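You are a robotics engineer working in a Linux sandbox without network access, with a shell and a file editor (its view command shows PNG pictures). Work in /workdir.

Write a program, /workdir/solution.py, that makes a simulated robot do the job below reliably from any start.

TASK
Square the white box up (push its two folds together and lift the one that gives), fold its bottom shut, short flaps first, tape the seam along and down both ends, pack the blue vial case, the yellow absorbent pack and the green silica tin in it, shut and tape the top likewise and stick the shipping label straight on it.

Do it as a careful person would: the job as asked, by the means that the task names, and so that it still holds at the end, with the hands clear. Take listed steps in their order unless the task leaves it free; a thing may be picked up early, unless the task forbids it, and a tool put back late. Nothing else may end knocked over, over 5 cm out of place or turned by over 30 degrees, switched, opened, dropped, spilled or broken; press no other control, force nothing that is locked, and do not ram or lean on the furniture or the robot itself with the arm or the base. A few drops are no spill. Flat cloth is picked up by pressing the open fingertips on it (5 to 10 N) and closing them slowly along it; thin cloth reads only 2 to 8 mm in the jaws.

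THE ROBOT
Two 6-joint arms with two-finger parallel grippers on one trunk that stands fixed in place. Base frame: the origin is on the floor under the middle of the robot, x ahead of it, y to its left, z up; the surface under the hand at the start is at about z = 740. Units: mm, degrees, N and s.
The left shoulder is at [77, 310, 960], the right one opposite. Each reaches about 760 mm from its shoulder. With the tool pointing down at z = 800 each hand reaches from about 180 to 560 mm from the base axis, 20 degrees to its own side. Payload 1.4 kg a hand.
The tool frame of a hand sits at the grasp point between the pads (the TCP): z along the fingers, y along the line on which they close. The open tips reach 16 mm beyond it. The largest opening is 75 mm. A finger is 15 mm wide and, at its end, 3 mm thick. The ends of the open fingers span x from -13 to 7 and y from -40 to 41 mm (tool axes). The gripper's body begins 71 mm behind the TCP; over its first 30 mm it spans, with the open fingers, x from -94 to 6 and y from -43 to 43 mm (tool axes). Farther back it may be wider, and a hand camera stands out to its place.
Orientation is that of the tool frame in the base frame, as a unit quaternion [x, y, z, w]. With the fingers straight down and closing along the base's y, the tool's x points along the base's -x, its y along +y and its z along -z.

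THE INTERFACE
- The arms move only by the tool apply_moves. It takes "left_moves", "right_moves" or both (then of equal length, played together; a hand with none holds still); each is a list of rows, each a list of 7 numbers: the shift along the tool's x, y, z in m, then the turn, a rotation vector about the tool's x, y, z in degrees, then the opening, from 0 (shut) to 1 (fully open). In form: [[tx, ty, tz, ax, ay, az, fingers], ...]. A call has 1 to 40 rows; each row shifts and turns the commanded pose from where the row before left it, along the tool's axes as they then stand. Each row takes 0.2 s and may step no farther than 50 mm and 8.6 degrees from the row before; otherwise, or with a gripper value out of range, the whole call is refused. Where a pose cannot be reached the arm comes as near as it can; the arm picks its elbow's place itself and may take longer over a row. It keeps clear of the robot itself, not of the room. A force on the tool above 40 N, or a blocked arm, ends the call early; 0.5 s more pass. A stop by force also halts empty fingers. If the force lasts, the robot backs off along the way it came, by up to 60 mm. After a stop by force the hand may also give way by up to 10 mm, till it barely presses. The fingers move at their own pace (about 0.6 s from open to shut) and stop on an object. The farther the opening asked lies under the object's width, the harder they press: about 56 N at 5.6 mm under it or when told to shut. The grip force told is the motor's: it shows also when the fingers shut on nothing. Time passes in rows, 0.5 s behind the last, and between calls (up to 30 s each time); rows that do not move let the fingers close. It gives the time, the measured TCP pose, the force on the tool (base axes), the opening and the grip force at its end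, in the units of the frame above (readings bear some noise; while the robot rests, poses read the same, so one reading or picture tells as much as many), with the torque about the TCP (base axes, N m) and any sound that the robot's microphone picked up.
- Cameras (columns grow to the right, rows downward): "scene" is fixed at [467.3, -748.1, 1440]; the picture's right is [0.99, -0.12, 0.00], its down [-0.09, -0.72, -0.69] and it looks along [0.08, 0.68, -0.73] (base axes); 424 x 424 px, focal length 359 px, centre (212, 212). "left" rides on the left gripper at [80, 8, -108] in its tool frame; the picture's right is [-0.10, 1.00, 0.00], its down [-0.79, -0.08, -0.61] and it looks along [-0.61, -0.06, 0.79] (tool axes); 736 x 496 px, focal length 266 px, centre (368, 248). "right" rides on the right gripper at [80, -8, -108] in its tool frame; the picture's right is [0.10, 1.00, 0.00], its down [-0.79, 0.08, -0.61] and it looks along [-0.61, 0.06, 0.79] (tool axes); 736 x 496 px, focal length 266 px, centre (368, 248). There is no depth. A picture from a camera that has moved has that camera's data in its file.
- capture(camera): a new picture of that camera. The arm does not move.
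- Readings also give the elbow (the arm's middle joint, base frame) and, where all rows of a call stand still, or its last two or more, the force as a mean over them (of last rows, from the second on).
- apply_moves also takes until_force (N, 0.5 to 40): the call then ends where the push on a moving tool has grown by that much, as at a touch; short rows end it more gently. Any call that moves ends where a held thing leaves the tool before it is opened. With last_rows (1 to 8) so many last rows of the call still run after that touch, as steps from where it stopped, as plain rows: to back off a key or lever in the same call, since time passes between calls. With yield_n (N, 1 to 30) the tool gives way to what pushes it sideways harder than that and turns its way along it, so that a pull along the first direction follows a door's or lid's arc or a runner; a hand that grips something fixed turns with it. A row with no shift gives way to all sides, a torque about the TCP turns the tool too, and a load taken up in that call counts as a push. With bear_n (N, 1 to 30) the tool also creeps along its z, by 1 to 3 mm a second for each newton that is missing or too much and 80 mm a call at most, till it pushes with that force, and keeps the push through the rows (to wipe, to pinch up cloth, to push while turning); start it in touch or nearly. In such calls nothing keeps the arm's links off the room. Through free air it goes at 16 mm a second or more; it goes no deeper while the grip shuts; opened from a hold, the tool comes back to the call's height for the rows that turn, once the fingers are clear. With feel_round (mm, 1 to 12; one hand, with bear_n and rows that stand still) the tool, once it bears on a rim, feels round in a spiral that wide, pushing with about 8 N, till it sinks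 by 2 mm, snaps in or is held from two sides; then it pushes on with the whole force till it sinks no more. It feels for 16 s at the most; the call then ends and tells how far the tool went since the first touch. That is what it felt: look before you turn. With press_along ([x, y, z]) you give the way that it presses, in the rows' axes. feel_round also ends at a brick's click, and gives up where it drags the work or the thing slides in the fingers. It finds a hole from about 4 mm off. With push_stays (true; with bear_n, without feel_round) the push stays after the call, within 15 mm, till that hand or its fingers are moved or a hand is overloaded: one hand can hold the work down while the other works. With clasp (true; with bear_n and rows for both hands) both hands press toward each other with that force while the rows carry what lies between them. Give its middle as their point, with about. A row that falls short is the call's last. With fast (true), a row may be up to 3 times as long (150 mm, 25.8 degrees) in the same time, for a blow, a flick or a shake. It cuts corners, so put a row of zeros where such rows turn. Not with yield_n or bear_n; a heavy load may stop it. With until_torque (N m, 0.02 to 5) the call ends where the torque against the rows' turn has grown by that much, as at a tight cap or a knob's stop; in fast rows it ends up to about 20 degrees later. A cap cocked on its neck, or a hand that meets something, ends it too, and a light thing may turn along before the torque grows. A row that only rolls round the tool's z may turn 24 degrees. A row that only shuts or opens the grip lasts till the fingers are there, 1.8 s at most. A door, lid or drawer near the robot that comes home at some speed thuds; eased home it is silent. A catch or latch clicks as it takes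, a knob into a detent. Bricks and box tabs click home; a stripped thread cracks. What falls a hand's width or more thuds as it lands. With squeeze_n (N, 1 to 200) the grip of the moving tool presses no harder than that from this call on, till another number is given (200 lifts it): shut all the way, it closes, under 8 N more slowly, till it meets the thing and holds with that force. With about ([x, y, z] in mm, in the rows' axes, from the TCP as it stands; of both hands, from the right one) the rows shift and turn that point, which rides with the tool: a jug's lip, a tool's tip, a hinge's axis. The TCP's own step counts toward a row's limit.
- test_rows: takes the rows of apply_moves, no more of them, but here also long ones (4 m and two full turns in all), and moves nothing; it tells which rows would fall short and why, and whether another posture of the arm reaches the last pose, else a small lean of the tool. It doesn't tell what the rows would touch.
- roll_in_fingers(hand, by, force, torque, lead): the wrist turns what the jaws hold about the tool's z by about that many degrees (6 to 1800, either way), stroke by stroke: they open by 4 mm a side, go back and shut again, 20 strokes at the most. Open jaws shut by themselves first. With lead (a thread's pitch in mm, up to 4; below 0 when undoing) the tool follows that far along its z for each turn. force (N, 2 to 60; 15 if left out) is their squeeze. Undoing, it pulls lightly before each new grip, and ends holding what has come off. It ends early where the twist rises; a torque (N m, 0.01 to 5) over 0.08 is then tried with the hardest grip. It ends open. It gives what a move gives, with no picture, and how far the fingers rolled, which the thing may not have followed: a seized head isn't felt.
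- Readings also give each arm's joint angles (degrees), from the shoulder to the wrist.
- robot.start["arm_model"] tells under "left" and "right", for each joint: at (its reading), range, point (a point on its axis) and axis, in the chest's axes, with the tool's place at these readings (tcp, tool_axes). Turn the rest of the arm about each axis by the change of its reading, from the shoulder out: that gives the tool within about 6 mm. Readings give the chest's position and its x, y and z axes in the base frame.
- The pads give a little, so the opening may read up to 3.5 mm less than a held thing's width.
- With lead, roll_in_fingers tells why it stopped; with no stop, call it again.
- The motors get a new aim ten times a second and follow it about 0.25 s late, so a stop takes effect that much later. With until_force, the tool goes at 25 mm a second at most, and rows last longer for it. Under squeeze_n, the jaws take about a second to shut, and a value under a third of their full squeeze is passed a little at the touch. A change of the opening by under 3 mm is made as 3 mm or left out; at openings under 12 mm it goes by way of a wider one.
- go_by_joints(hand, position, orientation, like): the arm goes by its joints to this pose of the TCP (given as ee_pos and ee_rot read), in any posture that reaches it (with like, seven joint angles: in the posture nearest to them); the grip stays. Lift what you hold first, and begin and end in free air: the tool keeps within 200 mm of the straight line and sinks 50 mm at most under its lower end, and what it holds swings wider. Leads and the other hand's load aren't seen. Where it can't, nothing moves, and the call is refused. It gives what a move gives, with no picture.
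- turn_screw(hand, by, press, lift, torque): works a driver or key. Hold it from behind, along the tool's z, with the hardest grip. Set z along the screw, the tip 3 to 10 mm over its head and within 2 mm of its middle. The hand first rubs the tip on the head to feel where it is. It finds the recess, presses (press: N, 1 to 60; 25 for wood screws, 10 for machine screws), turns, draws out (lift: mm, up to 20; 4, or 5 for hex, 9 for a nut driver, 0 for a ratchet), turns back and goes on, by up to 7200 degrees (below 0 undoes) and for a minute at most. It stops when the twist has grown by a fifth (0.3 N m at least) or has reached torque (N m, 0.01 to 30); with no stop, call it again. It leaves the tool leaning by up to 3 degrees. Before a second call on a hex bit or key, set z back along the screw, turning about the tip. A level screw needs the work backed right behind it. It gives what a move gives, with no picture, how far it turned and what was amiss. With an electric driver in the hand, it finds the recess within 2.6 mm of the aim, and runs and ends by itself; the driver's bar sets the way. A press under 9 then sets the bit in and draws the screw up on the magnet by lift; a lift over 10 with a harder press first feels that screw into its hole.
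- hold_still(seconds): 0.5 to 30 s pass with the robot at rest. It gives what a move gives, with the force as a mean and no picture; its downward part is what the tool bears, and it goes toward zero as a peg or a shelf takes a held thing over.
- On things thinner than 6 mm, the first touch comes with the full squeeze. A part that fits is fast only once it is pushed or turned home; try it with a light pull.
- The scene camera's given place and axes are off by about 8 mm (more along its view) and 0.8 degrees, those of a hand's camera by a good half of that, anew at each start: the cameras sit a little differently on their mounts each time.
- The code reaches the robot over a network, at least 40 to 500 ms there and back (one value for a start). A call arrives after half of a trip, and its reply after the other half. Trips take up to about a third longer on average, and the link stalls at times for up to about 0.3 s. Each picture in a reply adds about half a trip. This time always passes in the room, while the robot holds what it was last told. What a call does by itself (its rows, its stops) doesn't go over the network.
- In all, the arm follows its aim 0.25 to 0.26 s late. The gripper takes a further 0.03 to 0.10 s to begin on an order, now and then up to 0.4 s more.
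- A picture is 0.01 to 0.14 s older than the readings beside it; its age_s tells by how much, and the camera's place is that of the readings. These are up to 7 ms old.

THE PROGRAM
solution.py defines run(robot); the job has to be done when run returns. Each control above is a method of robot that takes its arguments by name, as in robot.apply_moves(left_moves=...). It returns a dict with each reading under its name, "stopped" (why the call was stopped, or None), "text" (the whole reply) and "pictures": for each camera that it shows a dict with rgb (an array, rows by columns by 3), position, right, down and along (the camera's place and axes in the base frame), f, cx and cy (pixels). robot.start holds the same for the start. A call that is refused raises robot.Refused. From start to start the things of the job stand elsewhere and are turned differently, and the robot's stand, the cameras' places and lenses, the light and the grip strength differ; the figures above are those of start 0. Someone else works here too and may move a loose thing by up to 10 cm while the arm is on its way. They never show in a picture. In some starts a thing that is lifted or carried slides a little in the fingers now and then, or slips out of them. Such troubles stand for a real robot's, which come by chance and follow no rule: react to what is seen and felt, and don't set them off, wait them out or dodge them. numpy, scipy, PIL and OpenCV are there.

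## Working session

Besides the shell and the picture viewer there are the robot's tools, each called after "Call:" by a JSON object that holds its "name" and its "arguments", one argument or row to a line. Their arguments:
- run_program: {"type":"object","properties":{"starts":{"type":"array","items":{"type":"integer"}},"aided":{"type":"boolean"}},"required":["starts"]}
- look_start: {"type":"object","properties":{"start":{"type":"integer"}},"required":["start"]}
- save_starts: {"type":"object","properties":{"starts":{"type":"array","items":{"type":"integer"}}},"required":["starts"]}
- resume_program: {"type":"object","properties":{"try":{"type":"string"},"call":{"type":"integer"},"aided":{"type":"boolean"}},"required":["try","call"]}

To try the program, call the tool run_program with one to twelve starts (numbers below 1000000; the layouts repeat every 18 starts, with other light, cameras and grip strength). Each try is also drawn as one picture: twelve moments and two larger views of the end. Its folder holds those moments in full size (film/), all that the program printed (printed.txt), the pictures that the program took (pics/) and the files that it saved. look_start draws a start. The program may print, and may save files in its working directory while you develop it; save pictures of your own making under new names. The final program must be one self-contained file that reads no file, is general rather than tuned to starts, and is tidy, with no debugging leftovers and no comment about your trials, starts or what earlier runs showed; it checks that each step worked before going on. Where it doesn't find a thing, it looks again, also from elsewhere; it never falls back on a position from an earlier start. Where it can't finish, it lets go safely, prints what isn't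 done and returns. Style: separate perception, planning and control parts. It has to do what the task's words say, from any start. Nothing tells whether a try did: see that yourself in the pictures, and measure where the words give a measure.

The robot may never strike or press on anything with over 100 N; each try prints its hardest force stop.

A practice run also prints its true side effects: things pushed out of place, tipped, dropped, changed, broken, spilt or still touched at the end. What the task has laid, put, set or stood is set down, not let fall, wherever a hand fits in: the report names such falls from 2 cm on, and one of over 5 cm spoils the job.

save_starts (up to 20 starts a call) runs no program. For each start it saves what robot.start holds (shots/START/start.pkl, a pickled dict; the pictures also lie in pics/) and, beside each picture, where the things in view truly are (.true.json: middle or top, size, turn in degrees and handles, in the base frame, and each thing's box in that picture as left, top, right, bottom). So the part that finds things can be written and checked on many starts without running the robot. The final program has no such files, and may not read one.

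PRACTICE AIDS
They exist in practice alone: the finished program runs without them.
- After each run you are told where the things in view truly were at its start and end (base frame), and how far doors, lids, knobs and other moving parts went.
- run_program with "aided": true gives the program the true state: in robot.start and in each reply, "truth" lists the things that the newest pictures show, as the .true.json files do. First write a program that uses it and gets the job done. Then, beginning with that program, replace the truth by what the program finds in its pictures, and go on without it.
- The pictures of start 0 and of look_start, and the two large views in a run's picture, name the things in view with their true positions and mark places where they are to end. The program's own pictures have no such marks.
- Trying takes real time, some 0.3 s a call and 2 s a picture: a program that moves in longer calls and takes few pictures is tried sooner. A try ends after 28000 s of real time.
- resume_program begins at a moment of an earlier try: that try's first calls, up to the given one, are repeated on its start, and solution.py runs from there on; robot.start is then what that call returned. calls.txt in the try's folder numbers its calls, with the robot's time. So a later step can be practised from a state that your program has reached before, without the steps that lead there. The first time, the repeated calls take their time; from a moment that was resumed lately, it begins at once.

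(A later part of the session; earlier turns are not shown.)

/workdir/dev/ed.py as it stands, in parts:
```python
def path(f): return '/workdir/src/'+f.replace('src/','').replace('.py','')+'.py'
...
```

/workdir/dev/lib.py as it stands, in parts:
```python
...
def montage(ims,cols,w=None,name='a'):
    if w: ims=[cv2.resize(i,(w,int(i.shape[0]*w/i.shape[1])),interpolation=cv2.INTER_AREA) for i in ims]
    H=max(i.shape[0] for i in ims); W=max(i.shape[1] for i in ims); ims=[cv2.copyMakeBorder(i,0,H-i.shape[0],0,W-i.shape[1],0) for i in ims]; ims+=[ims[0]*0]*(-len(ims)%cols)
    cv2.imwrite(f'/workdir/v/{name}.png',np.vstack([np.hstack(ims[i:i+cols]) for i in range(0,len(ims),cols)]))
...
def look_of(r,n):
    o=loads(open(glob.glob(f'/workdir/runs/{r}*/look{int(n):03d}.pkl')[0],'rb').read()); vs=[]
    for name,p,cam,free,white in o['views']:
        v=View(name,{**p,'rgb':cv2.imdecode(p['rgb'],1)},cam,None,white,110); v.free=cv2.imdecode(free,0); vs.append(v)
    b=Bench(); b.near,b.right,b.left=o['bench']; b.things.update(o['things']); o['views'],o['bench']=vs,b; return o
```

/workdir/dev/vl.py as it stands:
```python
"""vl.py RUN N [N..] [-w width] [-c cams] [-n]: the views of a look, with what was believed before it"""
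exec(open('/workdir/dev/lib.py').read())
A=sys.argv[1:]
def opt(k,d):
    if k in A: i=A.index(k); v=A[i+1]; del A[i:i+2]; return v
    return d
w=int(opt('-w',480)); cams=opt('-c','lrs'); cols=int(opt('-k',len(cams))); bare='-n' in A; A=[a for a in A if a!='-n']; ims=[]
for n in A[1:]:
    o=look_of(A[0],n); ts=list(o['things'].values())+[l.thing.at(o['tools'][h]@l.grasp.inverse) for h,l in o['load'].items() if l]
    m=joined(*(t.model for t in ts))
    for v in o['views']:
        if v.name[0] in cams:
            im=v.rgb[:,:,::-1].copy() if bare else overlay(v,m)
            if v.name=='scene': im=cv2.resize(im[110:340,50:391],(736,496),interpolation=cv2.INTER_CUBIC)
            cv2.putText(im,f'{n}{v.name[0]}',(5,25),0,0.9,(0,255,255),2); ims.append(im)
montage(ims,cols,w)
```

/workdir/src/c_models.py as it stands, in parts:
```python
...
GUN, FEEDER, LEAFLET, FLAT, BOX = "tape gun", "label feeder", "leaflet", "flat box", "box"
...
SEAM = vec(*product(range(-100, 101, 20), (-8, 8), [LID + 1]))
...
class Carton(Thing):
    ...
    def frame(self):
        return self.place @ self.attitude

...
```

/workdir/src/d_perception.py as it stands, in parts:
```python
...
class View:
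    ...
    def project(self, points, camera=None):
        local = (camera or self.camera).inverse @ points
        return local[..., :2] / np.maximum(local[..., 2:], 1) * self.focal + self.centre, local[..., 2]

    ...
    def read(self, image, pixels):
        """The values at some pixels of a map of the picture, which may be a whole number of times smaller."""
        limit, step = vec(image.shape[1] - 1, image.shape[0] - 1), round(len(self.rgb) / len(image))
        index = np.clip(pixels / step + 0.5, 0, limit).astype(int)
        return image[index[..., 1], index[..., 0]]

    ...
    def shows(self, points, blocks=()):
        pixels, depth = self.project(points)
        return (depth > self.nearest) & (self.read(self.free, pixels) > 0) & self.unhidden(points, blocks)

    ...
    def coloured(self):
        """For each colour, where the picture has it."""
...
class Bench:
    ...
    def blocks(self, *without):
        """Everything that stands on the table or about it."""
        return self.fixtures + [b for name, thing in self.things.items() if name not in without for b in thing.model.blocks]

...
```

Call:
{"name": "run_program", "arguments": {
  "starts": [50,52,53,54,55,56,57,58],
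  "aided": true
}}

```text
start 50: the program ran to its end; ended at 1353 s after 618 calls; force stops 0; side effects: none; picture: runs/126_start50/film.png
truly, at the start (base frame, mm): white box middle [455.0, -44.0, 742.0], turned -83.0 degrees; blue vial case middle [514.0, 340.0, 759.0], turned 24.0 degrees; white box inside top [410.0, -49.0, 818.0], turned -83.0 degrees; yellow absorbent pack middle [352.0, 200.0, 755.0], turned -90.0 degrees; green silica tin middle [313.0, -320.0, 758.0], turned -84.0 degrees; shipping label middle [446.0, 176.0, 815.0], turned -99.0 degrees; white box front bottom flap middle [366.0, -55.0, 742.0], turned to 0.0 degrees (shut 90.0, open 0.0); white box left bottom flap middle [366.0, -19.0, 748.0], turned to 0.0 degrees (shut 90.0, open 0.0); white box back bottom flap middle [384.0, -203.0, 751.0], turned to 0.0 degrees (shut 90.0, open 0.0); white box left wall middle [451.0, -9.0, 748.0], turned to 2.0 degrees (shut 90.0, open 0.0); white box back wall middle [472.0, -193.0, 751.0], turned to 178.0 degrees (shut 90.0, open 0.0); white box left top flap middle [535.0, 0.0, 748.0], turned to 0.0 degrees (shut 90.0, open 0.0); white box front top flap middle [543.0, -34.0, 742.0], turned to 0.0 degrees (shut 90.0, open 0.0); white box back top flap middle [560.0, -183.0, 751.0], turned to 0.0 degrees (shut 90.0, open 0.0); label feeder middle [472.0, 172.0, 777.0], turned -99.0 degrees
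truly, at the end (base frame, mm): white box middle [534.0, -109.0, 792.0], turned -62.0 degrees; shipping label middle [434.0, -159.0, 845.0], turned -152.0 degrees; white box back top flap middle [433.0, -165.0, 843.0], turned to 90.3 degrees (shut 90.0, open 0.0); white box back wall middle [400.0, -183.0, 792.0], turned to 90.8 degrees (shut 90.0, open 0.0); white box left top flap middle [432.0, -81.0, 839.0], turned to 90.0 degrees (shut 90.0, open 0.0); white box right top flap middle [501.0, -211.0, 839.0], turned to 90.0 degrees (shut 90.0, open 0.0); white box front top flap middle [500.0, -127.0, 843.0], turned to 90.2 degrees (shut 90.0, open 0.0); label feeder middle [472.0, 172.0, 777.0], turned -99.0 degrees; white box back bottom flap middle [433.0, -165.0, 742.0], turned to 90.0 degrees (shut 90.0, open 0.0); white box left wall middle [414.0, -48.0, 792.0], turned to 89.2 degrees (shut 90.0, open 0.0); white box right wall middle [520.0, -245.0, 792.0], turned to 89.2 degrees (shut 90.0, open 0.0); red tape gun middle [566.0, -464.0, 769.0], turned -7.0 degrees
truly, parts that move: white box front bottom flap turns from 90 (shut) to 0 (open) degrees: 0 at the start, -1.5 to 90.3 on the way, 90 at the end; white box left bottom flap turns from 90 (shut) to 0 (open) degrees: 0 at the start, -0.6 to 151.9 on the way, 89.8 at the end; white box back bottom flap turns from 90 (shut) to 0 (open) degrees: 0 at the start, -1.5 to 90.3 on the way, 90 at the end; white box left wall turns from 90 (shut) to 0 (open) degrees: 2 at the start, 2 to 112 on the way, 89.2 at the end; white box back wall turns from 90 (shut) to 0 (open) degrees: 178 at the start, 68 to 178 on the way, 90.8 at the end; white box left top flap turns from 90 (shut) to 0 (open) degrees: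 0 at the start, -0.7 to 151.3 on the way, 90 at the end; white box front top flap turns from 90 (shut) to 0 (open) degrees: 0 at the start, -2 to 90.3 on the way, 90.2 at the end; white box back top flap turns from 90 (shut) to 0 (open) degrees: 0 at the start, 0 to 90.3 on the way, 90.3 at the end
[320]  FAIL packing (361,-24,99) body1@lower7=5 feeder/0@take2=10
[331] A try failed, as the left hand cannot reach [355. 330. 847.].
[343]  FAIL packing (360,-29,104) marg1@above5=4 body1@lower7=4 edge@ready0=3 feeder/0@take2=10
[618] END cpu 264

start 52: the program ran to its end; ended at 1216 s after 597 calls; force stops 0; side effects: none; picture: runs/126_start52/film.png
truly, at the start (base frame, mm): white box middle [489.0, -75.0, 742.0], turned -107.0 degrees; blue vial case middle [437.0, 341.0, 759.0], turned -73.0 degrees; white box inside top [447.0, -62.0, 818.0], turned -107.0 degrees; yellow absorbent pack middle [385.0, 146.0, 755.0], turned 150.0 degrees; green silica tin middle [390.0, -367.0, 758.0], turned -58.0 degrees; shipping label middle [706.0, 212.0, 815.0], turned -106.0 degrees; white box back bottom flap middle [360.0, -193.0, 751.0], turned to 0.0 degrees (shut 90.0, open 0.0); white box back wall middle [445.0, -219.0, 751.0], turned to 178.0 degrees (shut 90.0, open 0.0); white box front bottom flap middle [404.0, -49.0, 742.0], turned to 0.0 degrees (shut 90.0, open 0.0); white box left bottom flap middle [419.0, -17.0, 748.0], turned to 0.0 degrees (shut 90.0, open 0.0); white box back top flap middle [530.0, -245.0, 751.0], turned to 0.0 degrees (shut 90.0, open 0.0); white box left wall middle [500.0, -42.0, 748.0], turned to 2.0 degrees (shut 90.0, open 0.0); white box front top flap middle [574.0, -102.0, 742.0], turned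 to 0.0 degrees (shut 90.0, open 0.0); white box left top flap middle [581.0, -67.0, 748.0], turned to 0.0 degrees (shut 90.0, open 0.0); red tape gun middle [629.0, -428.0, 769.0], turned -2.0 degrees
truly, at the end (base frame, mm): white box middle [547.0, -126.0, 792.0], turned -46.0 degrees; shipping label middle [473.0, -204.0, 845.0], turned -134.0 degrees; white box back top flap middle [465.0, -208.0, 843.0], turned to 90.3 degrees (shut 90.0, open 0.0); white box left top flap middle [441.0, -127.0, 839.0], turned to 90.0 degrees (shut 90.0, open 0.0); white box back wall middle [438.0, -234.0, 792.0], turned to 90.7 degrees (shut 90.0, open 0.0); white box left wall middle [415.0, -100.0, 792.0], turned to 89.3 degrees (shut 90.0, open 0.0); white box front top flap middle [520.0, -153.0, 843.0], turned to 90.3 degrees (shut 90.0, open 0.0); white box right top flap middle [543.0, -233.0, 839.0], turned to 90.0 degrees (shut 90.0, open 0.0); white box back bottom flap middle [465.0, -208.0, 742.0], turned to 90.0 degrees (shut 90.0, open 0.0)
truly, parts that move: white box back bottom flap turns from 90 (shut) to 0 (open) degrees: 0 at the start, -1.4 to 90.3 on the way, 90 at the end; white box back wall turns from 90 (shut) to 0 (open) degrees: 178 at the start, 66.5 to 178 on the way, 90.7 at the end; white box front bottom flap turns from 90 (shut) to 0 (open) degrees: 0 at the start, -0.1 to 90.3 on the way, 90 at the end; white box left bottom flap turns from 90 (shut) to 0 (open) degrees: 0 at the start, -0.4 to 149.2 on the way, 89.7 at the end; white box back top flap turns from 90 (shut) to 0 (open) degrees: 0 at the start, -0.1 to 90.3 on the way, 90.3 at the end; white box left wall turns from 90 (shut) to 0 (open) degrees: 2 at the start, 2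 to 113.5 on the way, 89.3 at the end; white box front top flap turns from 90 (shut) to 0 (open) degrees: 0 at the start, -4.7 to 90.3 on the way, 90.3 at the end; white box left top flap turns from 90 (shut) to 0 (open) degrees: 0 at the start, -0.5 to 150.8 on the way, 90 at the end
[597] END cpu 150

start 53: the program ran to its end; ended at 1144 s after 547 calls; force stops 0; side effects: none; picture: runs/126_start53/film.png
truly, at the start (base frame, mm): white box middle [447.0, -57.0, 742.0], turned -103.0 degrees; blue vial case middle [435.0, 223.0, 759.0], turned -177.0 degrees; white box inside top [404.0, -47.0, 818.0], turned -103.0 degrees; yellow absorbent pack middle [318.0, 228.0, 755.0], turned -69.0 degrees; green silica tin middle [348.0, -351.0, 758.0], turned -92.0 degrees; shipping label middle [570.0, 182.0, 815.0], turned -77.0 degrees; white box back bottom flap middle [328.0, -183.0, 751.0], turned to 0.0 degrees (shut 90.0, open 0.0); white box back wall middle [414.0, -203.0, 751.0], turned to 178.0 degrees (shut 90.0, open 0.0); white box right bottom flap middle [324.0, -219.0, 744.0], turned to -0.0 degrees (shut 90.0, open 0.0); white box right wall middle [407.0, -237.0, 744.0], turned to 2.0 degrees (shut 90.0, open 0.0); white box back top flap middle [501.0, -222.0, 751.0], turned to 0.0 degrees (shut 90.0, open 0.0); white box front bottom flap middle [361.0, -37.0, 742.0], turned to 0.0 degrees (shut 90.0, open 0.0); white box right top flap middle [490.0, -256.0, 744.0], turned to -0.0 degrees (shut 90.0, open 0.0); white box left bottom flap middle [372.0, -4.0, 748.0], turned to 0.0 degrees (shut 90.0, open 0.0); white box left wall middle [455.0, -22.0, 748.0], turned to 2.0 degrees (shut 90.0, open 0.0); white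 box front top flap middle [534.0, -76.0, 742.0], turned to 0.0 degrees (shut 90.0, open 0.0)
truly, at the end (base frame, mm): white box middle [561.0, -117.0, 792.0], turned -45.0 degrees; shipping label middle [486.0, -200.0, 845.0], turned -135.0 degrees; white box back top flap middle [481.0, -201.0, 843.0], turned to 90.3 degrees (shut 90.0, open 0.0); white box left top flap middle [455.0, -121.0, 839.0], turned to 90.0 degrees (shut 90.0, open 0.0); white box back wall middle [454.0, -228.0, 792.0], turned to 90.6 degrees (shut 90.0, open 0.0); white box left wall middle [427.0, -94.0, 792.0], turned to 89.4 degrees (shut 90.0, open 0.0); white box front top flap middle [534.0, -145.0, 843.0], turned to 90.3 degrees (shut 90.0, open 0.0); white box right top flap middle [560.0, -225.0, 839.0], turned to 90.0 degrees (shut 90.0, open 0.0); white box back bottom flap middle [481.0, -201.0, 742.0], turned to 90.0 degrees (shut 90.0, open 0.0); white box right wall middle [587.0, -251.0, 792.0], turned to 89.4 degrees (shut 90.0, open 0.0); label feeder middle [595.0, 188.0, 777.0], turned -77.0 degrees; red tape gun middle [548.0, -429.0, 769.0], turned 5.0 degrees
truly, parts that move: white box back bottom flap turns from 90 (shut) to 0 (open) degrees: 0 at the start, -1.5 to 90.3 on the way, 90 at the end; white box back wall turns from 90 (shut) to 0 (open) degrees: 178 at the start, 67.8 to 178 on the way, 90.6 at the end; white box right bottom flap turns from 90 (shut) to 0 (open) degrees: -0 at the start, -0 to 134 on the way, 89.7 at the end; white box right wall turns from 90 (shut) to 0 (open) degrees: 2 at the start, 2 to 112.2 on the way, 89.4 at the end; white box back top flap turns from 90 (shut) to 0 (open) degrees: 0 at the start, 0 to 90.3 on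 the way, 90.3 at the end; white box front bottom flap turns from 90 (shut) to 0 (open) degrees: 0 at the start, -1.5 to 90.3 on the way, 90 at the end; white box right top flap turns from 90 (shut) to 0 (open) degrees: -0 at the start, -0.2 to 133.5 on the way, 90 at the end; white box left bottom flap turns from 90 (shut) to 0 (open) degrees: 0 at the start, -0.3 to 151.2 on the way, 89.7 at the end
[547] END cpu 167

start 54: the program ran to its end; ended at 1454 s after 630 calls; force stops 0; side effects: none; picture: runs/126_start54/film.png
truly, at the start (base frame, mm): white box middle [494.0, -88.0, 742.0], turned -62.0 degrees; blue vial case middle [515.0, 113.0, 759.0], turned 126.0 degrees; white box inside top [455.0, -109.0, 818.0], turned -62.0 degrees; yellow absorbent pack middle [463.0, 281.0, 755.0], turned 157.0 degrees; green silica tin middle [442.0, -369.0, 758.0], turned -77.0 degrees; shipping label middle [638.0, 187.0, 815.0], turned -85.0 degrees; white box left bottom flap middle [402.0, -97.0, 748.0], turned to 0.0 degrees (shut 90.0, open 0.0); white box front bottom flap middle [416.0, -130.0, 742.0], turned to 0.0 degrees (shut 90.0, open 0.0); white box left wall middle [477.0, -57.0, 748.0], turned to 2.0 degrees (shut 90.0, open 0.0); white box back bottom flap middle [487.0, -262.0, 751.0], turned to 0.0 degrees (shut 90.0, open 0.0); white box left top flap middle [552.0, -17.0, 748.0], turned to 0.0 degrees (shut 90.0, open 0.0); white box back wall middle [565.0, -220.0, 751.0], turned to 178.0 degrees (shut 90.0, open 0.0); white box front top flap middle [572.0, -46.0, 742.0], turned to 0.0 degrees (shut 90.0, open 0.0); white box back top flap middle [643.0, -178.0, 751.0], turned to 0.0 degrees (shut 90.0, open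 0.0)
truly, at the end (base frame, mm): white box middle [560.0, -105.0, 792.0], turned -45.0 degrees; shipping label middle [489.0, -184.0, 845.0], turned -134.0 degrees; white box back top flap middle [480.0, -189.0, 843.0], turned to 90.3 degrees (shut 90.0, open 0.0); white box left top flap middle [455.0, -109.0, 839.0], turned to 90.0 degrees (shut 90.0, open 0.0); white box back wall middle [454.0, -217.0, 792.0], turned to 91.2 degrees (shut 90.0, open 0.0); white box left wall middle [427.0, -82.0, 792.0], turned to 88.8 degrees (shut 90.0, open 0.0); white box front top flap middle [533.0, -133.0, 843.0], turned to 90.2 degrees (shut 90.0, open 0.0); white box right top flap middle [559.0, -213.0, 839.0], turned to 90.0 degrees (shut 90.0, open 0.0); white box back bottom flap middle [480.0, -189.0, 742.0], turned to 90.0 degrees (shut 90.0, open 0.0); white box right wall middle [586.0, -240.0, 792.0], turned to 88.8 degrees (shut 90.0, open 0.0); label feeder middle [664.0, 189.0, 777.0], turned -85.0 degrees
truly, parts that move: white box left bottom flap turns from 90 (shut) to 0 (open) degrees: 0 at the start, 0 to 147.9 on the way, 89.7 at the end; white box front bottom flap turns from 90 (shut) to 0 (open) degrees: 0 at the start, -1.5 to 90.3 on the way, 90 at the end; white box left wall turns from 90 (shut) to 0 (open) degrees: 2 at the start, 2 to 110.6 on the way, 88.8 at the end; white box back bottom flap turns from 90 (shut) to 0 (open) degrees: 0 at the start, -1.5 to 90.3 on the way, 90 at the end; white box left top flap turns from 90 (shut) to 0 (open) degrees: 0 at the start, -1.5 to 151.2 on the way, 90 at the end; white box back wall turns from 90 (shut) to 0 (open) degrees: 178 at the start, 69.4 to 178 on the way, 91.2 at the end;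 white box front top flap turns from 90 (shut) to 0 (open) degrees: 0 at the start, -5.1 to 90.3 on the way, 90.2 at the end; white box back top flap turns from 90 (shut) to 0 (open) degrees: 0 at the start, -0.3 to 90.3 on the way, 90.3 at the end
[33]  FAIL setting_aside (563,139,-57) feeder/0@take2=9
[265] A try failed, as there is no free place for the yellow absorbent pack.
[275]  FAIL setting_aside (477,171,-57) 
[630] END cpu 196

start 55: the program ran to its end; ended at 1320 s after 575 calls; force stops 0; side effects: none; picture: runs/126_start55/film.png
truly, at the start (base frame, mm): white box middle [521.0, 4.0, 742.0], turned -98.0 degrees; blue vial case middle [455.0, 374.0, 759.0], turned 42.0 degrees; white box inside top [477.0, 10.0, 818.0], turned -98.0 degrees; yellow absorbent pack middle [450.0, 214.0, 755.0], turned -142.0 degrees; green silica tin middle [444.0, -349.0, 758.0], turned -124.0 degrees; shipping label middle [738.0, 274.0, 815.0], turned -89.0 degrees; white box left bottom flap middle [442.0, 50.0, 748.0], turned to 0.0 degrees (shut 90.0, open 0.0); white box front bottom flap middle [433.0, 16.0, 742.0], turned to 0.0 degrees (shut 90.0, open 0.0); white box left wall middle [526.0, 39.0, 748.0], turned to 2.0 degrees (shut 90.0, open 0.0); white box left top flap middle [610.0, 27.0, 748.0], turned to 0.0 degrees (shut 90.0, open 0.0); white box back bottom flap middle [413.0, -132.0, 751.0], turned to 0.0 degrees (shut 90.0, open 0.0); white box front top flap middle [609.0, -8.0, 742.0], turned to 0.0 degrees (shut 90.0, open 0.0); white box back wall middle [501.0, -144.0, 751.0], turned to 178.0 degrees (shut 90.0, open 0.0); white box right bottom flap middle [412.0, -168.0, 744.0], turned to -0.0 degrees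 (shut 90.0, open 0.0); white box right wall middle [496.0, -179.0, 744.0], turned to 2.0 degrees (shut 90.0, open 0.0); white box back top flap middle [589.0, -156.0, 751.0], turned to 0.0 degrees (shut 90.0, open 0.0)
truly, at the end (base frame, mm): white box middle [559.0, -113.0, 792.0], turned -48.0 degrees; shipping label middle [476.0, -179.0, 845.0], turned -139.0 degrees; white box back top flap middle [475.0, -193.0, 843.0], turned to 90.3 degrees (shut 90.0, open 0.0); white box left top flap middle [455.0, -110.0, 839.0], turned to 90.0 degrees (shut 90.0, open 0.0); white box back wall middle [447.0, -218.0, 792.0], turned to 91.6 degrees (shut 90.0, open 0.0); white box left wall middle [428.0, -82.0, 792.0], turned to 88.4 degrees (shut 90.0, open 0.0); white box front top flap middle [530.0, -139.0, 843.0], turned to 90.3 degrees (shut 90.0, open 0.0); white box right top flap middle [551.0, -222.0, 839.0], turned to 90.0 degrees (shut 90.0, open 0.0); white box back bottom flap middle [475.0, -193.0, 742.0], turned to 90.0 degrees (shut 90.0, open 0.0); white box right wall middle [577.0, -250.0, 792.0], turned to 88.4 degrees (shut 90.0, open 0.0); red tape gun middle [649.0, -338.0, 769.0], turned -1.0 degrees
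truly, parts that move: white box left bottom flap turns from 90 (shut) to 0 (open) degrees: 0 at the start, -0.1 to 150.4 on the way, 89.7 at the end; white box front bottom flap turns from 90 (shut) to 0 (open) degrees: 0 at the start, 0 to 90.3 on the way, 90 at the end; white box left wall turns from 90 (shut) to 0 (open) degrees: 2 at the start, 2 to 115 on the way, 88.4 at the end; white box left top flap turns from 90 (shut) to 0 (open) degrees: 0 at the start, -1.4 to 152.6 on the way, 90 at the end; white box back bottom flap turns from 90 (shut) to 0 (open) degrees: 0 at the start, -0.7 to 90.3 on the way, 90 at the end; white box front top flap turns from 90 (shut) to 0 (open) degrees: 0 at the start, -9.9 to 90.3 on the way, 90.3 at the end; white box back wall turns from 90 (shut) to 0 (open) degrees: 178 at the start, 65 to 178 on the way, 91.6 at the end; white box right bottom flap turns from 90 (shut) to 0 (open) degrees: -0 at the start, -0.4 to 133 on the way, 89.7 at the end
[575] END cpu 164

start 56: the program ran to its end; ended at 1399 s after 587 calls; force stops 0; side effects: none; picture: runs/126_start56/film.png
truly, at the start (base frame, mm): white box middle [479.0, -13.0, 742.0], turned -67.0 degrees; blue vial case middle [423.0, 171.0, 759.0], turned 1.0 degrees; white box inside top [437.0, -30.0, 818.0], turned -67.0 degrees; yellow absorbent pack middle [462.0, 286.0, 755.0], turned 118.0 degrees; green silica tin middle [464.0, -350.0, 758.0], turned -80.0 degrees; shipping label middle [583.0, 311.0, 815.0], turned -76.0 degrees; white box front bottom flap middle [397.0, -47.0, 742.0], turned to 0.0 degrees (shut 90.0, open 0.0); white box left bottom flap middle [387.0, -13.0, 748.0], turned to 0.0 degrees (shut 90.0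, open 0.0); white box back bottom flap middle [454.0, -185.0, 751.0], turned to 0.0 degrees (shut 90.0, open 0.0); white box left wall middle [465.0, 20.0, 748.0], turned to 2.0 degrees (shut 90.0, open 0.0); white box right bottom flap middle [471.0, -216.0, 744.0], turned to -0.0 degrees (shut 90.0, open 0.0); white box back wall middle [536.0, -151.0, 751.0], turned to 178.0 degrees (shut 90.0, open 0.0); white box right wall middle [550.0, -184.0, 744.0], turned to 2.0 degrees (shut 90.0, open 0.0); white box left top flap middle [544.0, 52.0, 748.0], turned to 0.0 degrees (shut 90.0, open 0.0); white box front top flap middle [561.0, 21.0, 742.0], turned to 0.0 degrees (shut 90.0, open 0.0); white box back top flap middle [618.0, -117.0, 751.0], turned to 0.0 degrees (shut 90.0, open 0.0)
truly, at the end (base frame, mm): white box middle [555.0, -106.0, 792.0], turned -44.0 degrees; shipping label middle [478.0, -184.0, 845.0], turned -133.0 degrees; white box back top flap middle [478.0, -192.0, 843.0], turned to 90.3 degrees (shut 90.0, open 0.0); white box left top flap middle [450.0, -111.0, 839.0], turned to 90.0 degrees (shut 90.0, open 0.0); white box back wall middle [451.0, -219.0, 792.0], turned to 91.3 degrees (shut 90.0, open 0.0); white box left wall middle [422.0, -86.0, 792.0], turned to 88.7 degrees (shut 90.0, open 0.0); white box front top flap middle [528.0, -133.0, 843.0], turned to 90.3 degrees (shut 90.0, open 0.0); white box right top flap middle [556.0, -214.0, 839.0], turned to 90.0 degrees (shut 90.0, open 0.0); white box right wall middle [584.0, -240.0, 792.0], turned to 88.7 degrees (shut 90.0, open 0.0); label feeder middle [609.0, 317.0, 777.0], turned -76.0 degrees; red tape gun middle [526.0, -481.0, 769.0], turned 8.0 degrees
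truly, parts that move: white box front bottom flap turns from 90 (shut) to 0 (open) degrees: 0 at the start, 0 to 90.3 on the way, 90 at the end; white box left bottom flap turns from 90 (shut) to 0 (open) degrees: 0 at the start, -0.4 to 150.8 on the way, 89.7 at the end; white box back bottom flap turns from 90 (shut) to 0 (open) degrees: 0 at the start, -0.2 to 90.3 on the way, 90 at the end; white box left wall turns from 90 (shut) to 0 (open) degrees: 2 at the start, 2 to 112.7 on the way, 88.7 at the end; white box right bottom flap turns from 90 (shut) to 0 (open) degrees: -0 at the start, -0.6 to 132 on the way, 89.7 at the end; white box back wall turns from 90 (shut) to 0 (open) degrees: 178 at the start, 67.3 to 178 on the way, 91.3 at the end; white box right wall turns from 90 (shut) to 0 (open) degrees: 2 at the start, 2 to 112.7 on the way, 88.7 at the end; white box left top flap turns from 90 (shut) to 0 (open) degrees: 0 at the start, -1.5 to 153.8 on the way, 90 at the end
[587] END cpu 187

start 57: the program ran to its end; ended at 2128 s after 896 calls; force stops 0; side effects: none; picture: runs/126_start57/film.png
truly, at the start (base frame, mm): white box middle [479.0, 126.0, 742.0], turned -80.0 degrees; blue vial case middle [466.0, 339.0, 759.0], turned 81.0 degrees; white box inside top [435.0, 118.0, 818.0], turned -80.0 degrees; yellow absorbent pack middle [543.0, 507.0, 755.0], turned -157.0 degrees; green silica tin middle [482.0, -202.0, 758.0], turned -80.0 degrees; shipping label middle [663.0, 347.0, 815.0], turned -121.0 degrees; white box back bottom flap middle [418.0, -37.0, 751.0], turned to 0.0 degrees (shut 90.0, open 0.0); white box front bottom flap middle [391.0, 111.0, 742.0], turned to 0.0 degrees (shut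 90.0, open 0.0); white box left bottom flap middle [389.0, 146.0, 748.0], turned to 0.0 degrees (shut 90.0, open 0.0); white box right bottom flap middle [428.0, -71.0, 744.0], turned to -0.0 degrees (shut 90.0, open 0.0); white box left wall middle [473.0, 161.0, 748.0], turned to 2.0 degrees (shut 90.0, open 0.0); white box back wall middle [505.0, -21.0, 751.0], turned to 178.0 degrees (shut 90.0, open 0.0); white box left top flap middle [556.0, 176.0, 748.0], turned to 0.0 degrees (shut 90.0, open 0.0); white box right wall middle [512.0, -56.0, 744.0], turned to 2.0 degrees (shut 90.0, open 0.0); white box front top flap middle [566.0, 142.0, 742.0], turned to 0.0 degrees (shut 90.0, open 0.0); label feeder middle [685.0, 333.0, 777.0], turned -121.0 degrees
truly, at the end (base frame, mm): white box middle [545.0, -124.0, 792.0], turned -46.0 degrees; shipping label middle [663.0, 347.0, 815.0], turned -121.0 degrees; red tape gun middle [550.0, -444.0, 769.0], turned 57.0 degrees; white box right wall middle [568.0, -258.0, 792.0], turned to 89.5 degrees (shut 90.0, open 0.0); white box right top flap middle [541.0, -231.0, 839.0], turned to 90.0 degrees (shut 90.0, open 0.0); white box back wall middle [435.0, -231.0, 792.0], turned to 90.5 degrees (shut 90.0, open 0.0); white box back top flap middle [463.0, -205.0, 843.0], turned to 90.3 degrees (shut 90.0, open 0.0); white box front top flap middle [518.0, -150.0, 843.0], turned to 90.3 degrees (shut 90.0, open 0.0); white box left top flap middle [439.0, -124.0, 839.0], turned to 90.0 degrees (shut 90.0, open 0.0); white box left wall middle [413.0, -97.0, 792.0], turned to 89.5 degrees (shut 90.0, open 0.0)
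truly, parts that move: white box back bottom flap turns from 90 (shut) to 0 (open) degrees: 0 at the start, -1.4 to 90.3 on the way, 90 at the end; white box front bottom flap turns from 90 (shut) to 0 (open) degrees: 0 at the start, -1.5 to 90.3 on the way, 90 at the end; white box left bottom flap turns from 90 (shut) to 0 (open) degrees: 0 at the start, -0.1 to 146.6 on the way, 89.7 at the end; white box right bottom flap turns from 90 (shut) to 0 (open) degrees: -0 at the start, -1 to 133.3 on the way, 89.7 at the end; white box left wall turns from 90 (shut) to 0 (open) degrees: 2 at the start, 2 to 114.3 on the way, 89.5 at the end; white box back wall turns from 90 (shut) to 0 (open) degrees: 178 at the start, 65.7 to 178 on the way, 90.5 at the end; white box left top flap turns from 90 (shut) to 0 (open) degrees: 0 at the start, -1.5 to 149.5 on the way, 90 at the end; white box right wall turns from 90 (shut) to 0 (open) degrees: 2 at the start, 2 to 114.3 on the way, 89.5 at the end
[566] A try failed, as the tape does not cover the seam.
[620] A try failed, as the tape does not cover the seam.
[675] A try failed, as the tape does not cover the seam.
[730] A try failed, as the tape does not cover the seam.
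[784] A try failed, as the tape does not cover the seam.
[840] A try failed, as the tape does not cover the seam.
[896] A try failed, as the tape does not cover the seam.
[896] ERR Trouble('7 tries in a row failed') ['persist:2583']

start 58: the program ran to its end; ended at 1328 s after 577 calls; force stops 0; side effects: none; picture: runs/126_start58/film.png
truly, at the start (base frame, mm): white box middle [495.0, -25.0, 742.0], turned -90.0 degrees; blue vial case middle [490.0, 277.0, 759.0], turned 91.0 degrees; white box inside top [450.0, -25.0, 818.0], turned -90.0 degrees; yellow absorbent pack middle [490.0, 149.0, 755.0], turned -100.0 degrees; green silica tin middle [400.0, -365.0, 758.0], turned -90.0 degrees; shipping label middle [615.0, 240.0, 815.0], turned -90.0 degrees; white box back bottom flap middle [406.0, -175.0, 751.0], turned to 0.0 degrees (shut 90.0, open 0.0); white box front bottom flap middle [406.0, -25.0, 742.0], turned to 0.0 degrees (shut 90.0, open 0.0); white box left bottom flap middle [410.0, 10.0, 748.0], turned to 0.0 degrees (shut 90.0, open 0.0); white box back wall middle [495.0, -175.0, 751.0], turned to 178.0 degrees (shut 90.0, open 0.0); white box left wall middle [495.0, 10.0, 748.0], turned to 2.0 degrees (shut 90.0, open 0.0); white box back top flap middle [584.0, -175.0, 751.0], turned to 0.0 degrees (shut 90.0, open 0.0); white box front top flap middle [584.0, -25.0, 742.0], turned to 0.0 degrees (shut 90.0, open 0.0); white box left top flap middle [580.0, 10.0, 748.0], turned to 0.0 degrees (shut 90.0, open 0.0)
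truly, at the end (base frame, mm): white box middle [548.0, -118.0, 792.0], turned -49.0 degrees; shipping label middle [467.0, -193.0, 845.0], turned -139.0 degrees; white box back top flap middle [465.0, -199.0, 843.0], turned to 90.3 degrees (shut 90.0, open 0.0); white box left top flap middle [445.0, -115.0, 839.0], turned to 90.1 degrees (shut 90.0, open 0.0); white box back wall middle [437.0, -224.0, 792.0], turned to 92.6 degrees (shut 90.0, open 0.0); white box left wall middle [418.0, -87.0, 792.0], turned to 87.4 degrees (shut 90.0, open 0.0); white box front top flap middle [519.0, -143.0, 843.0], turned to 90.3 degrees (shut 90.0, open 0.0); white box right top flap middle [540.0, -228.0, 839.0], turned to 90.0 degrees (shut 90.0, open 0.0); white box back bottom flap middle [465.0, -199.0, 742.0], turned to 90.0 degrees (shut 90.0, open 0.0); white box right wall middle [566.0, -255.0, 792.0], turned to 87.4 degrees (shut 90.0, open 0.0); label feeder middle [641.0, 240.0, 777.0], turned -90.0 degrees; red tape gun middle [531.0, -445.0, 769.0], turned 11.0 degrees
truly, parts that move: white box back bottom flap turns from 90 (shut) to 0 (open) degrees: 0 at the start, -0.1 to 90.3 on the way, 90 at the end; white box front bottom flap turns from 90 (shut) to 0 (open) degrees: 0 at the start, -0.3 to 90.3 on the way, 90 at the end; white box left bottom flap turns from 90 (shut) to 0 (open) degrees: 0 at the start, -0.1 to 150.8 on the way, 89.7 at the end; white box back wall turns from 90 (shut) to 0 (open) degrees: 178 at the start, 84 to 178 on the way, 92.6 at the end; white box left wall turns from 90 (shut) to 0 (open) degrees: 2 at the start, 2 to 96 on the way, 87.4 at the end; white box back top flap turns from 90 (shut) to 0 (open) degrees: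 0 at the start, 0 to 90.3 on the way, 90.3 at the end; white box front top flap turns from 90 (shut) to 0 (open) degrees: 0 at the start, -2 to 90.3 on the way, 90.3 at the end; white box left top flap turns from 90 (shut) to 0 (open) degrees: 0 at the start, -2.4 to 154.8 on the way, 90.1 at the end
[577] END cpu 182
```

```bash
cd /workdir; export OMP_NUM_THREADS=1; sed -n '/== 10 /,/== r620/p' runs/126_start57/log.txt | cut -c1-180; grep finish_tape runs/126_start57/moves.txt | sed 's/| l at[^|]*//' | head -12; ls runs/126_start57/look5[56]*; python dev/vl.py 126_start57 566 -w 640 -n
```

```text
== 10 call 470 t=1007
   shut and tape the top
 taping ->(496,-178,138) w3.6 3s  xtures/0@down24=4
 shifting  w0.2 1s  
  [474] box (429,-1,84) tip0 lean0 [90,90,0,0] T (424,0,87) z792 tip0 wall90 bb90 lb90 fb90 rb90 lt85 rt85 1s
  [481] box (502,-168,135) tip0 lean0 [90,90,0,0] T (502,-164,138) z792 tip0 wall90 bb90 lb90 fb90 rb90 lt84 rt85 1s
 taping  w3.6 0s  xtures/0@down24=4
 bending  w0.4 0s  
  [485] box (495,-166,134) tip0 lean0 [90,90,0,0] T (492,-158,136) z792 tip0 wall90 bb90 lb90 fb90 rb90 lt84 rt85 1s
 bending  w0.0 1s  
  [493] box (496,-162,135) tip0 lean0 [90,90,33,0] T (494,-157,136) z792 tip0 wall90 bb90 lb90 fb90 lt85 rt86 bt34 1s
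 folding_long  w0.8 0s  
  [501] box (495,-162,134) tip0 lean0 [90,90,33,33] T (492,-160,136) z792 tip0 wall90 bb90 lb90 fb90 rb90 lt86 ft33 rt86 bt34 3s
  [508] box (493,-165,134) tip0 lean0 [90,90,46,46] T (492,-160,136) z792 tip0 wall90 bb90 lb90 lt87 ft47 rt87 bt47 2s
 taping ->(496,-178,138) w3.6 3s  xtures/0@down24=4
 shifting  w0.7 0s  
  [512] box (492,-165,134) tip0 lean0 [90,90,46,46] T (492,-160,136) z792 tip0 wall90 bb90 lb90 fb90 rb90 lt87 ft47 rt87 bt47 1s
  [519] box (491,-181,134) tip0 lean0 [90,90,46,46] T (491,-177,135) z792 tip0 wall90 bb90 lb90 fb90 rb90 lt87 ft47 rt87 bt47 1s
 taping  w3.6 0s  xtures/0@down24=4
 taking_gun  w0.0 0s  
  [524] pe gun (538,-413,60) T (542,-404,61) z769 0s
  [528] pe gun (538,-411,60) T (542,-404,61) z769 0s
  [532] slide_in_jaws 5.903035863539785
 taping  w3.6 1s  xtures/0@down24=4
  [535] slide_in_jaws 2.8452601185691426
  [537] box (489,-180,133) tip0 lean0 [90,90,46,46] T (489,-176,135) z792 tip0 wall90 lb90 rb90 lt87 ft47 rt87 bt47 0s
  [537] fit_across 8
 taping  w4.1 1s  xtures/0@down21=4
  [540] heard rip, snap, rip, rip stopped None
  [542] heard rip, rip, rip, rip stopped None
  [547] heard rip, rip, rip, rip stopped None
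  [548] heard rip, rip, rip stopped None
  [549] heard rip, rip stopped None
  [550] heard snap, rip, snap stopped None
  [560] pe gun (541,-412,59) T (546,-403,60) z769 0s
  [563] box (489,-180,132) tip0 lean0 [90,90,90,90] T (489,-176,135) z792 tip0 wall90 lt90 ft90 rt90 bt90 1s
A try failed, as the tape does not cover the seam.
== r566 call 566 t=1246
  [576] box (489,-180,133) tip0 lean0 [90,90,85,61] T (489,-176,135) z792 tip0 wall90 lt90 ft90 rt90 bt90 2s
 taping  w4.3 3s  xtures/0@down21=4
 taking_gun  w0.0 0s  
  [580] pe gun (542,-412,59) T (546,-403,60) z769 0s
  [584] pe gun (542,-411,59) T (546,-403,60) z769 0s
  [588] slide_in_jaws 3.6675935949237366
 taping  w4.3 3s  xtures/0@down21=4
  [591] slide_in_jaws 2.52739148253271
  [593] box (489,-182,132) tip0 lean0 [90,90,85,61] T (489,-176,135) z792 tip0 wall90 lt90 ft90 rt90 bt90 1s
  [593] fit_across 6
 taping  w4.1 1s  xtures/0@down21=4
  [596] heard rip, snap, rip, rip stopped None
  [598] heard rip, rip, rip, rip stopped None
  [603] heard rip, rip, rip, rip stopped None
  [604] heard rip, rip, rip stopped None
  [605] heard rip, rip stopped None
  [606] heard snap, rip, snap stopped None
  [614] pe gun (545,-412,58) T (549,-403,60) z769 0s
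  [617] box (489,-180,132) tip0 lean0 [90,90,90,90] T (489,-176,135) z792 tip0 wall90 lt90 ft90 rt90 bt90 1s
A try failed, as the tape does not cover the seam.
== r620 call 620 t=1390
265 finish_tape 109r | r at [396 -88 871] off [0.1 -3.7 5.2] 1d ask [4 -3 0] push [0 -1 5] F [-3 5 -2] w 21.7
266 finish_tape 25r | r at [396 -88 865] off [3.8 4.8 7.2] 1d ask [3 -3 0] push [6 -1 0] F [-5 3 -4] w 21.7
267 finish_tape 21r | r at [380 -75 964] off [-0.8 2.6 1.1] 1d ask [0 0 0] push [1 0 3] F [0 0 -5] w 21.7
549 finish_tape 112r | r at [405 -90 798] off [-1.8 -3.3 0.5] 1d ask [3 -4 0] push [-2 -2 6] F [-3 3 -1] w 21.7
550 finish_tape 25r | r at [405 -90 792] off [5.3 5.5 7.3] 2d ask [3 -3 0] push [1 -4 5] F [-3 7 -3] w 21.7
551 finish_tape 21r | r at [392 -75 891] off [-0.2 -0.3 -0.8] 1d ask [0 0 0] push [-3 -1 8] F [-1 1 -6] w 21.7
605 finish_tape 112r | r at [404 -88 798] off [1.1 -1.9 3.4] 0d ask [3 -4 0] push [-3 -2 6] F [-2 4 -2] w 21.7
606 finish_tape 25r | r at [404 -88 792] off [5.9 5.2 6.3] 2d ask [3 -3 0] push [-2 -4 7] F [-3 5 -5] w 21.7
607 finish_tape 21r | r at [391 -74 891] off [1.3 0.2 1.1] 0d ask [0 0 0] push [-2 0 6] F [0 2 -5] w 21.7
659 finish_tape 112r | r at [404 -90 798] off [-0.6 -3.6 2.9] 1d ask [3 -4 0] push [-2 -1 6] F [-4 3 -1] w 21.7
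660 finish_tape 25r | r at [404 -90 792] off [6.1 4.2 7.2] 2d ask [3 -3 0] push [1 -4 4] F [-5 4 -4] w 21.7
661 finish_tape 21r | r at [390 -75 891] off [0.8 -0.4 0.5] 1d ask [0 0 0] push [-3 0 7] F [2 1 -6] w 21.7
runs/126_start57/look560.pkl
runs/126_start57/look563.pkl
runs/126_start57/look566.pkl
```

View /workdir/v/a.png

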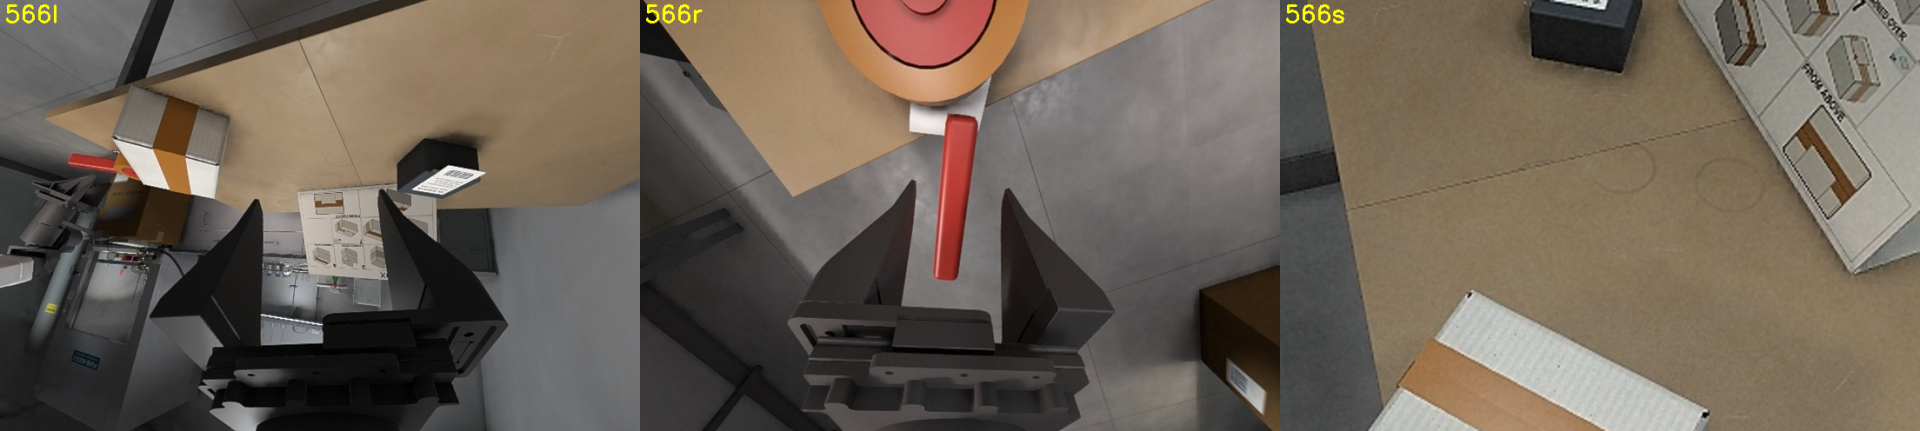

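```bash
cd /workdir; export OMP_NUM_THREADS=1; sed -n 1,110p src/d_perception.py; cat > dev/t3.py <<'EOF'
import sys,re; sys.path.insert(0,'dev'); from lib import *
o=look_of('126_start57',566); B=o['things'][BOX]; ims=[]
for v in o['views']:
    P=B.frame@SEAM; s=v.shows(P,o['bench'].blocks()); u=v.project(P[s])[0]
    print(v.name,v.white,s.sum(),v.read(v.coloured['orange'],u).mean() if s.any() else None)
    if s.any():
        px=np.array([v.rgb[int(y),int(x)] for x,y in u]); print(px[::4].tolist(), cv2.cvtColor(np.clip(px*1.0/v.white,0,255).astype(np.uint8)[None],cv2.COLOR_RGB2HSV)[0][::4].tolist())
        im=v.rgb[:,:,::-1].copy(); im[v.coloured['orange']>0]=(255,0,255); ims.append(im)
montage(ims,2)
EOF
python dev/t3.py
```

```text
# ======================================================================================
# Perception
# ======================================================================================

CAMERAS = (*HANDS, "scene")

# Hue, its half range, and the least and greatest saturation, after white balance.
TINTS = {"table": (31, 13, 0.17, 0.44), "orange": (27, 9, 0.48, 1), "yellow": (46, 9, 0.42, 1),
         "red": (2, 14, 0.36, 1), "green": (138, 25, 0.25, 1), "blue": (225, 20, 0.36, 1)}


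def smeared(image, blur):
    """A blurred copy, no finer than it need be."""
    step = 1 + blur // 2
    return cv2.GaussianBlur(image, (0, 0), blur)[::step, ::step].astype(np.float16)


class View:
    """A picture, with the frame of its camera (right, down, along) and the robot's place in it."""

    def __init__(self, name, picture, camera, robot, white, nearest=110):
        self.name, self.picture, self.rgb = name, picture, picture["rgb"]
        self.camera, self.white, self.nearest = camera, white, nearest
        self.focal, self.centre = picture["f"], vec(picture["cx"], picture["cy"]) - 0.5
        self.free = np.ones(self.rgb.shape[:2], np.uint8)
        for contour in self._contours(robot.centres, robot.radii + 6) if robot else ():
            cv2.fillConvexPoly(self.free, contour.astype(np.int32), 0)
        self.free = cv2.erode(self.free, np.ones((5, 5), np.uint8), borderValue=0)
        self._maps = {}

    def _contours(self, centres, radii):
        """The outlines in the picture of those balls that lie wholly before the camera."""
        ahead = self.project(centres)[1] > radii + 6
        sight, radii = centres[ahead] - self.camera.p, radii[ahead, None]
        across = unit(np.cross(sight, self.camera.R[:, 0]))
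        spread = radii / np.sqrt(1 - (radii / np.linalg.norm(sight, axis=1, keepdims=True)) ** 2)
        rims = [centres[ahead] + spread * (across * cos(angle) + np.cross(unit(sight), across) * sin(angle))
                for angle in range(0, 360, 15)]
        return self.project(np.stack(rims, axis=1))[0]

    def project(self, points, camera=None):
        local = (camera or self.camera).inverse @ points
        return local[..., :2] / np.maximum(local[..., 2:], 1) * self.focal + self.centre, local[..., 2]

    def rays(self, pixels):
        """Directions in the camera's own axes."""
        pixels = np.atleast_2d(pixels)
        return unit(np.column_stack([(pixels - self.centre) / self.focal, np.ones(len(pixels))]))

    def read(self, image, pixels):
        """The values at some pixels of a map of the picture, which may be a whole number of times smaller."""
        limit, step = vec(image.shape[1] - 1, image.shape[0] - 1), round(len(self.rgb) / len(image))
        index = np.clip(pixels / step + 0.5, 0, limit).astype(int)
        return image[index[..., 1], index[..., 0]]

    def unhidden(self, points, blocks):
        """Which points no block hides."""
        shown = np.ones(len(points), bool)
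        reach = 1 - 3.0 / np.linalg.norm(points - self.camera.p, axis=1)
        for frame, half in blocks:
            start = frame.inverse @ self.camera.p
            step = frame.inverse @ points - start + 1e-9
            half = np.maximum(half - 1.0, 0.01)
            a, b = (-half - start) / step, (half - start) / step
            enter, leave = np.minimum(a, b).max(1), np.maximum(a, b).min(1)
            shown &= ~((enter < leave) & (enter < reach) & (leave > 0))
        return shown

    def shows(self, points, blocks=()):
        pixels, depth = self.project(points)
        return (depth > self.nearest) & (self.read(self.free, pixels) > 0) & self.unhidden(points, blocks)

    @cached_property
    def coloured(self):
        """For each colour, where the picture has it."""
        smooth = cv2.GaussianBlur((self.rgb / self.white).astype(np.float32), (0, 0), 0.8)
        hue, saturation, value = cv2.split(cv2.cvtColor(smooth, cv2.COLOR_RGB2HSV))
        value /= np.percentile(value, 97)
        masks = {"white": (saturation < 0.15) & (value > 0.68), "dark": value < 0.38, "pale": value > 0.58,
                 "grey": (saturation < 0.17) & (value > 0.2)}
        for colour, (middle, span, low, high) in TINTS.items():
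            apart = np.abs(hue - middle)
            masks[colour] = ((np.minimum(apart, 360 - apart) < span) & (value > 0.1)
                             & (saturation > low) & (saturation <= high))
        return {colour: mask & (self.free > 0) for colour, mask in masks.items()}

    @cached_property
    def tones(self):
        """The picture on a scale on which steps in the shade count nearly as much as lit ones."""
        return cv2.GaussianBlur(np.log(self.rgb.astype(np.float32) + 40), (0, 0), 0.7)

    def likeness(self, colour, blur):
        """1 on this colour, -1 on bare table, 0 where the picture tells nothing."""
        if (colour, blur) not in self._maps:
            self._maps[colour, blur] = smeared(self.coloured[colour].astype(np.float32) - self.coloured["table"], blur)
        return self._maps[colour, blur]

    def edge_field(self, blur):
        """The edges of the picture, smeared out, as vectors at twice their direction."""
        if blur not in self._maps:
            dx, dy = (cv2.Sobel(self.tones, -1, *order) / 8 for order in ((1, 0), (0, 1)))
            field = np.dstack([(dy * dy - dx * dx).mean(2), -2 * (dx * dy).mean(2)])
            power = np.linalg.norm(field, axis=2)
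            strongest = cv2.dilate(power, np.ones((5, 5), np.uint8))
            field *= (self.free / (strongest + 0.02 ** 2))[..., None] * np.hypot(1, 1.1 * blur)
            self._maps[blur] = smeared(field, blur)
        return self._maps[blur]

left [1. 1. 1.] 22 1.0
[[175, 127, 79], [176, 114, 50], [176, 115, 51], [175, 114, 50], [173, 112, 48], [174, 113, 47]] [[15, 136, 171], [15, 179, 172], [16, 178, 172], [16, 179, 171], [16, 181, 169], [16, 183, 170]]
right [1. 1. 1.] 0 None
scene [1. 1. 1.] 22 0.36363636363636365
[[163, 120, 77], [171, 127, 90], [169, 132, 98], [176, 138, 103], [164, 126, 91], [159, 117, 74]] [[14, 135, 163], [13, 121, 171], [13, 106, 169], [13, 104, 176], [14, 114, 164], [14, 136, 159]]
```

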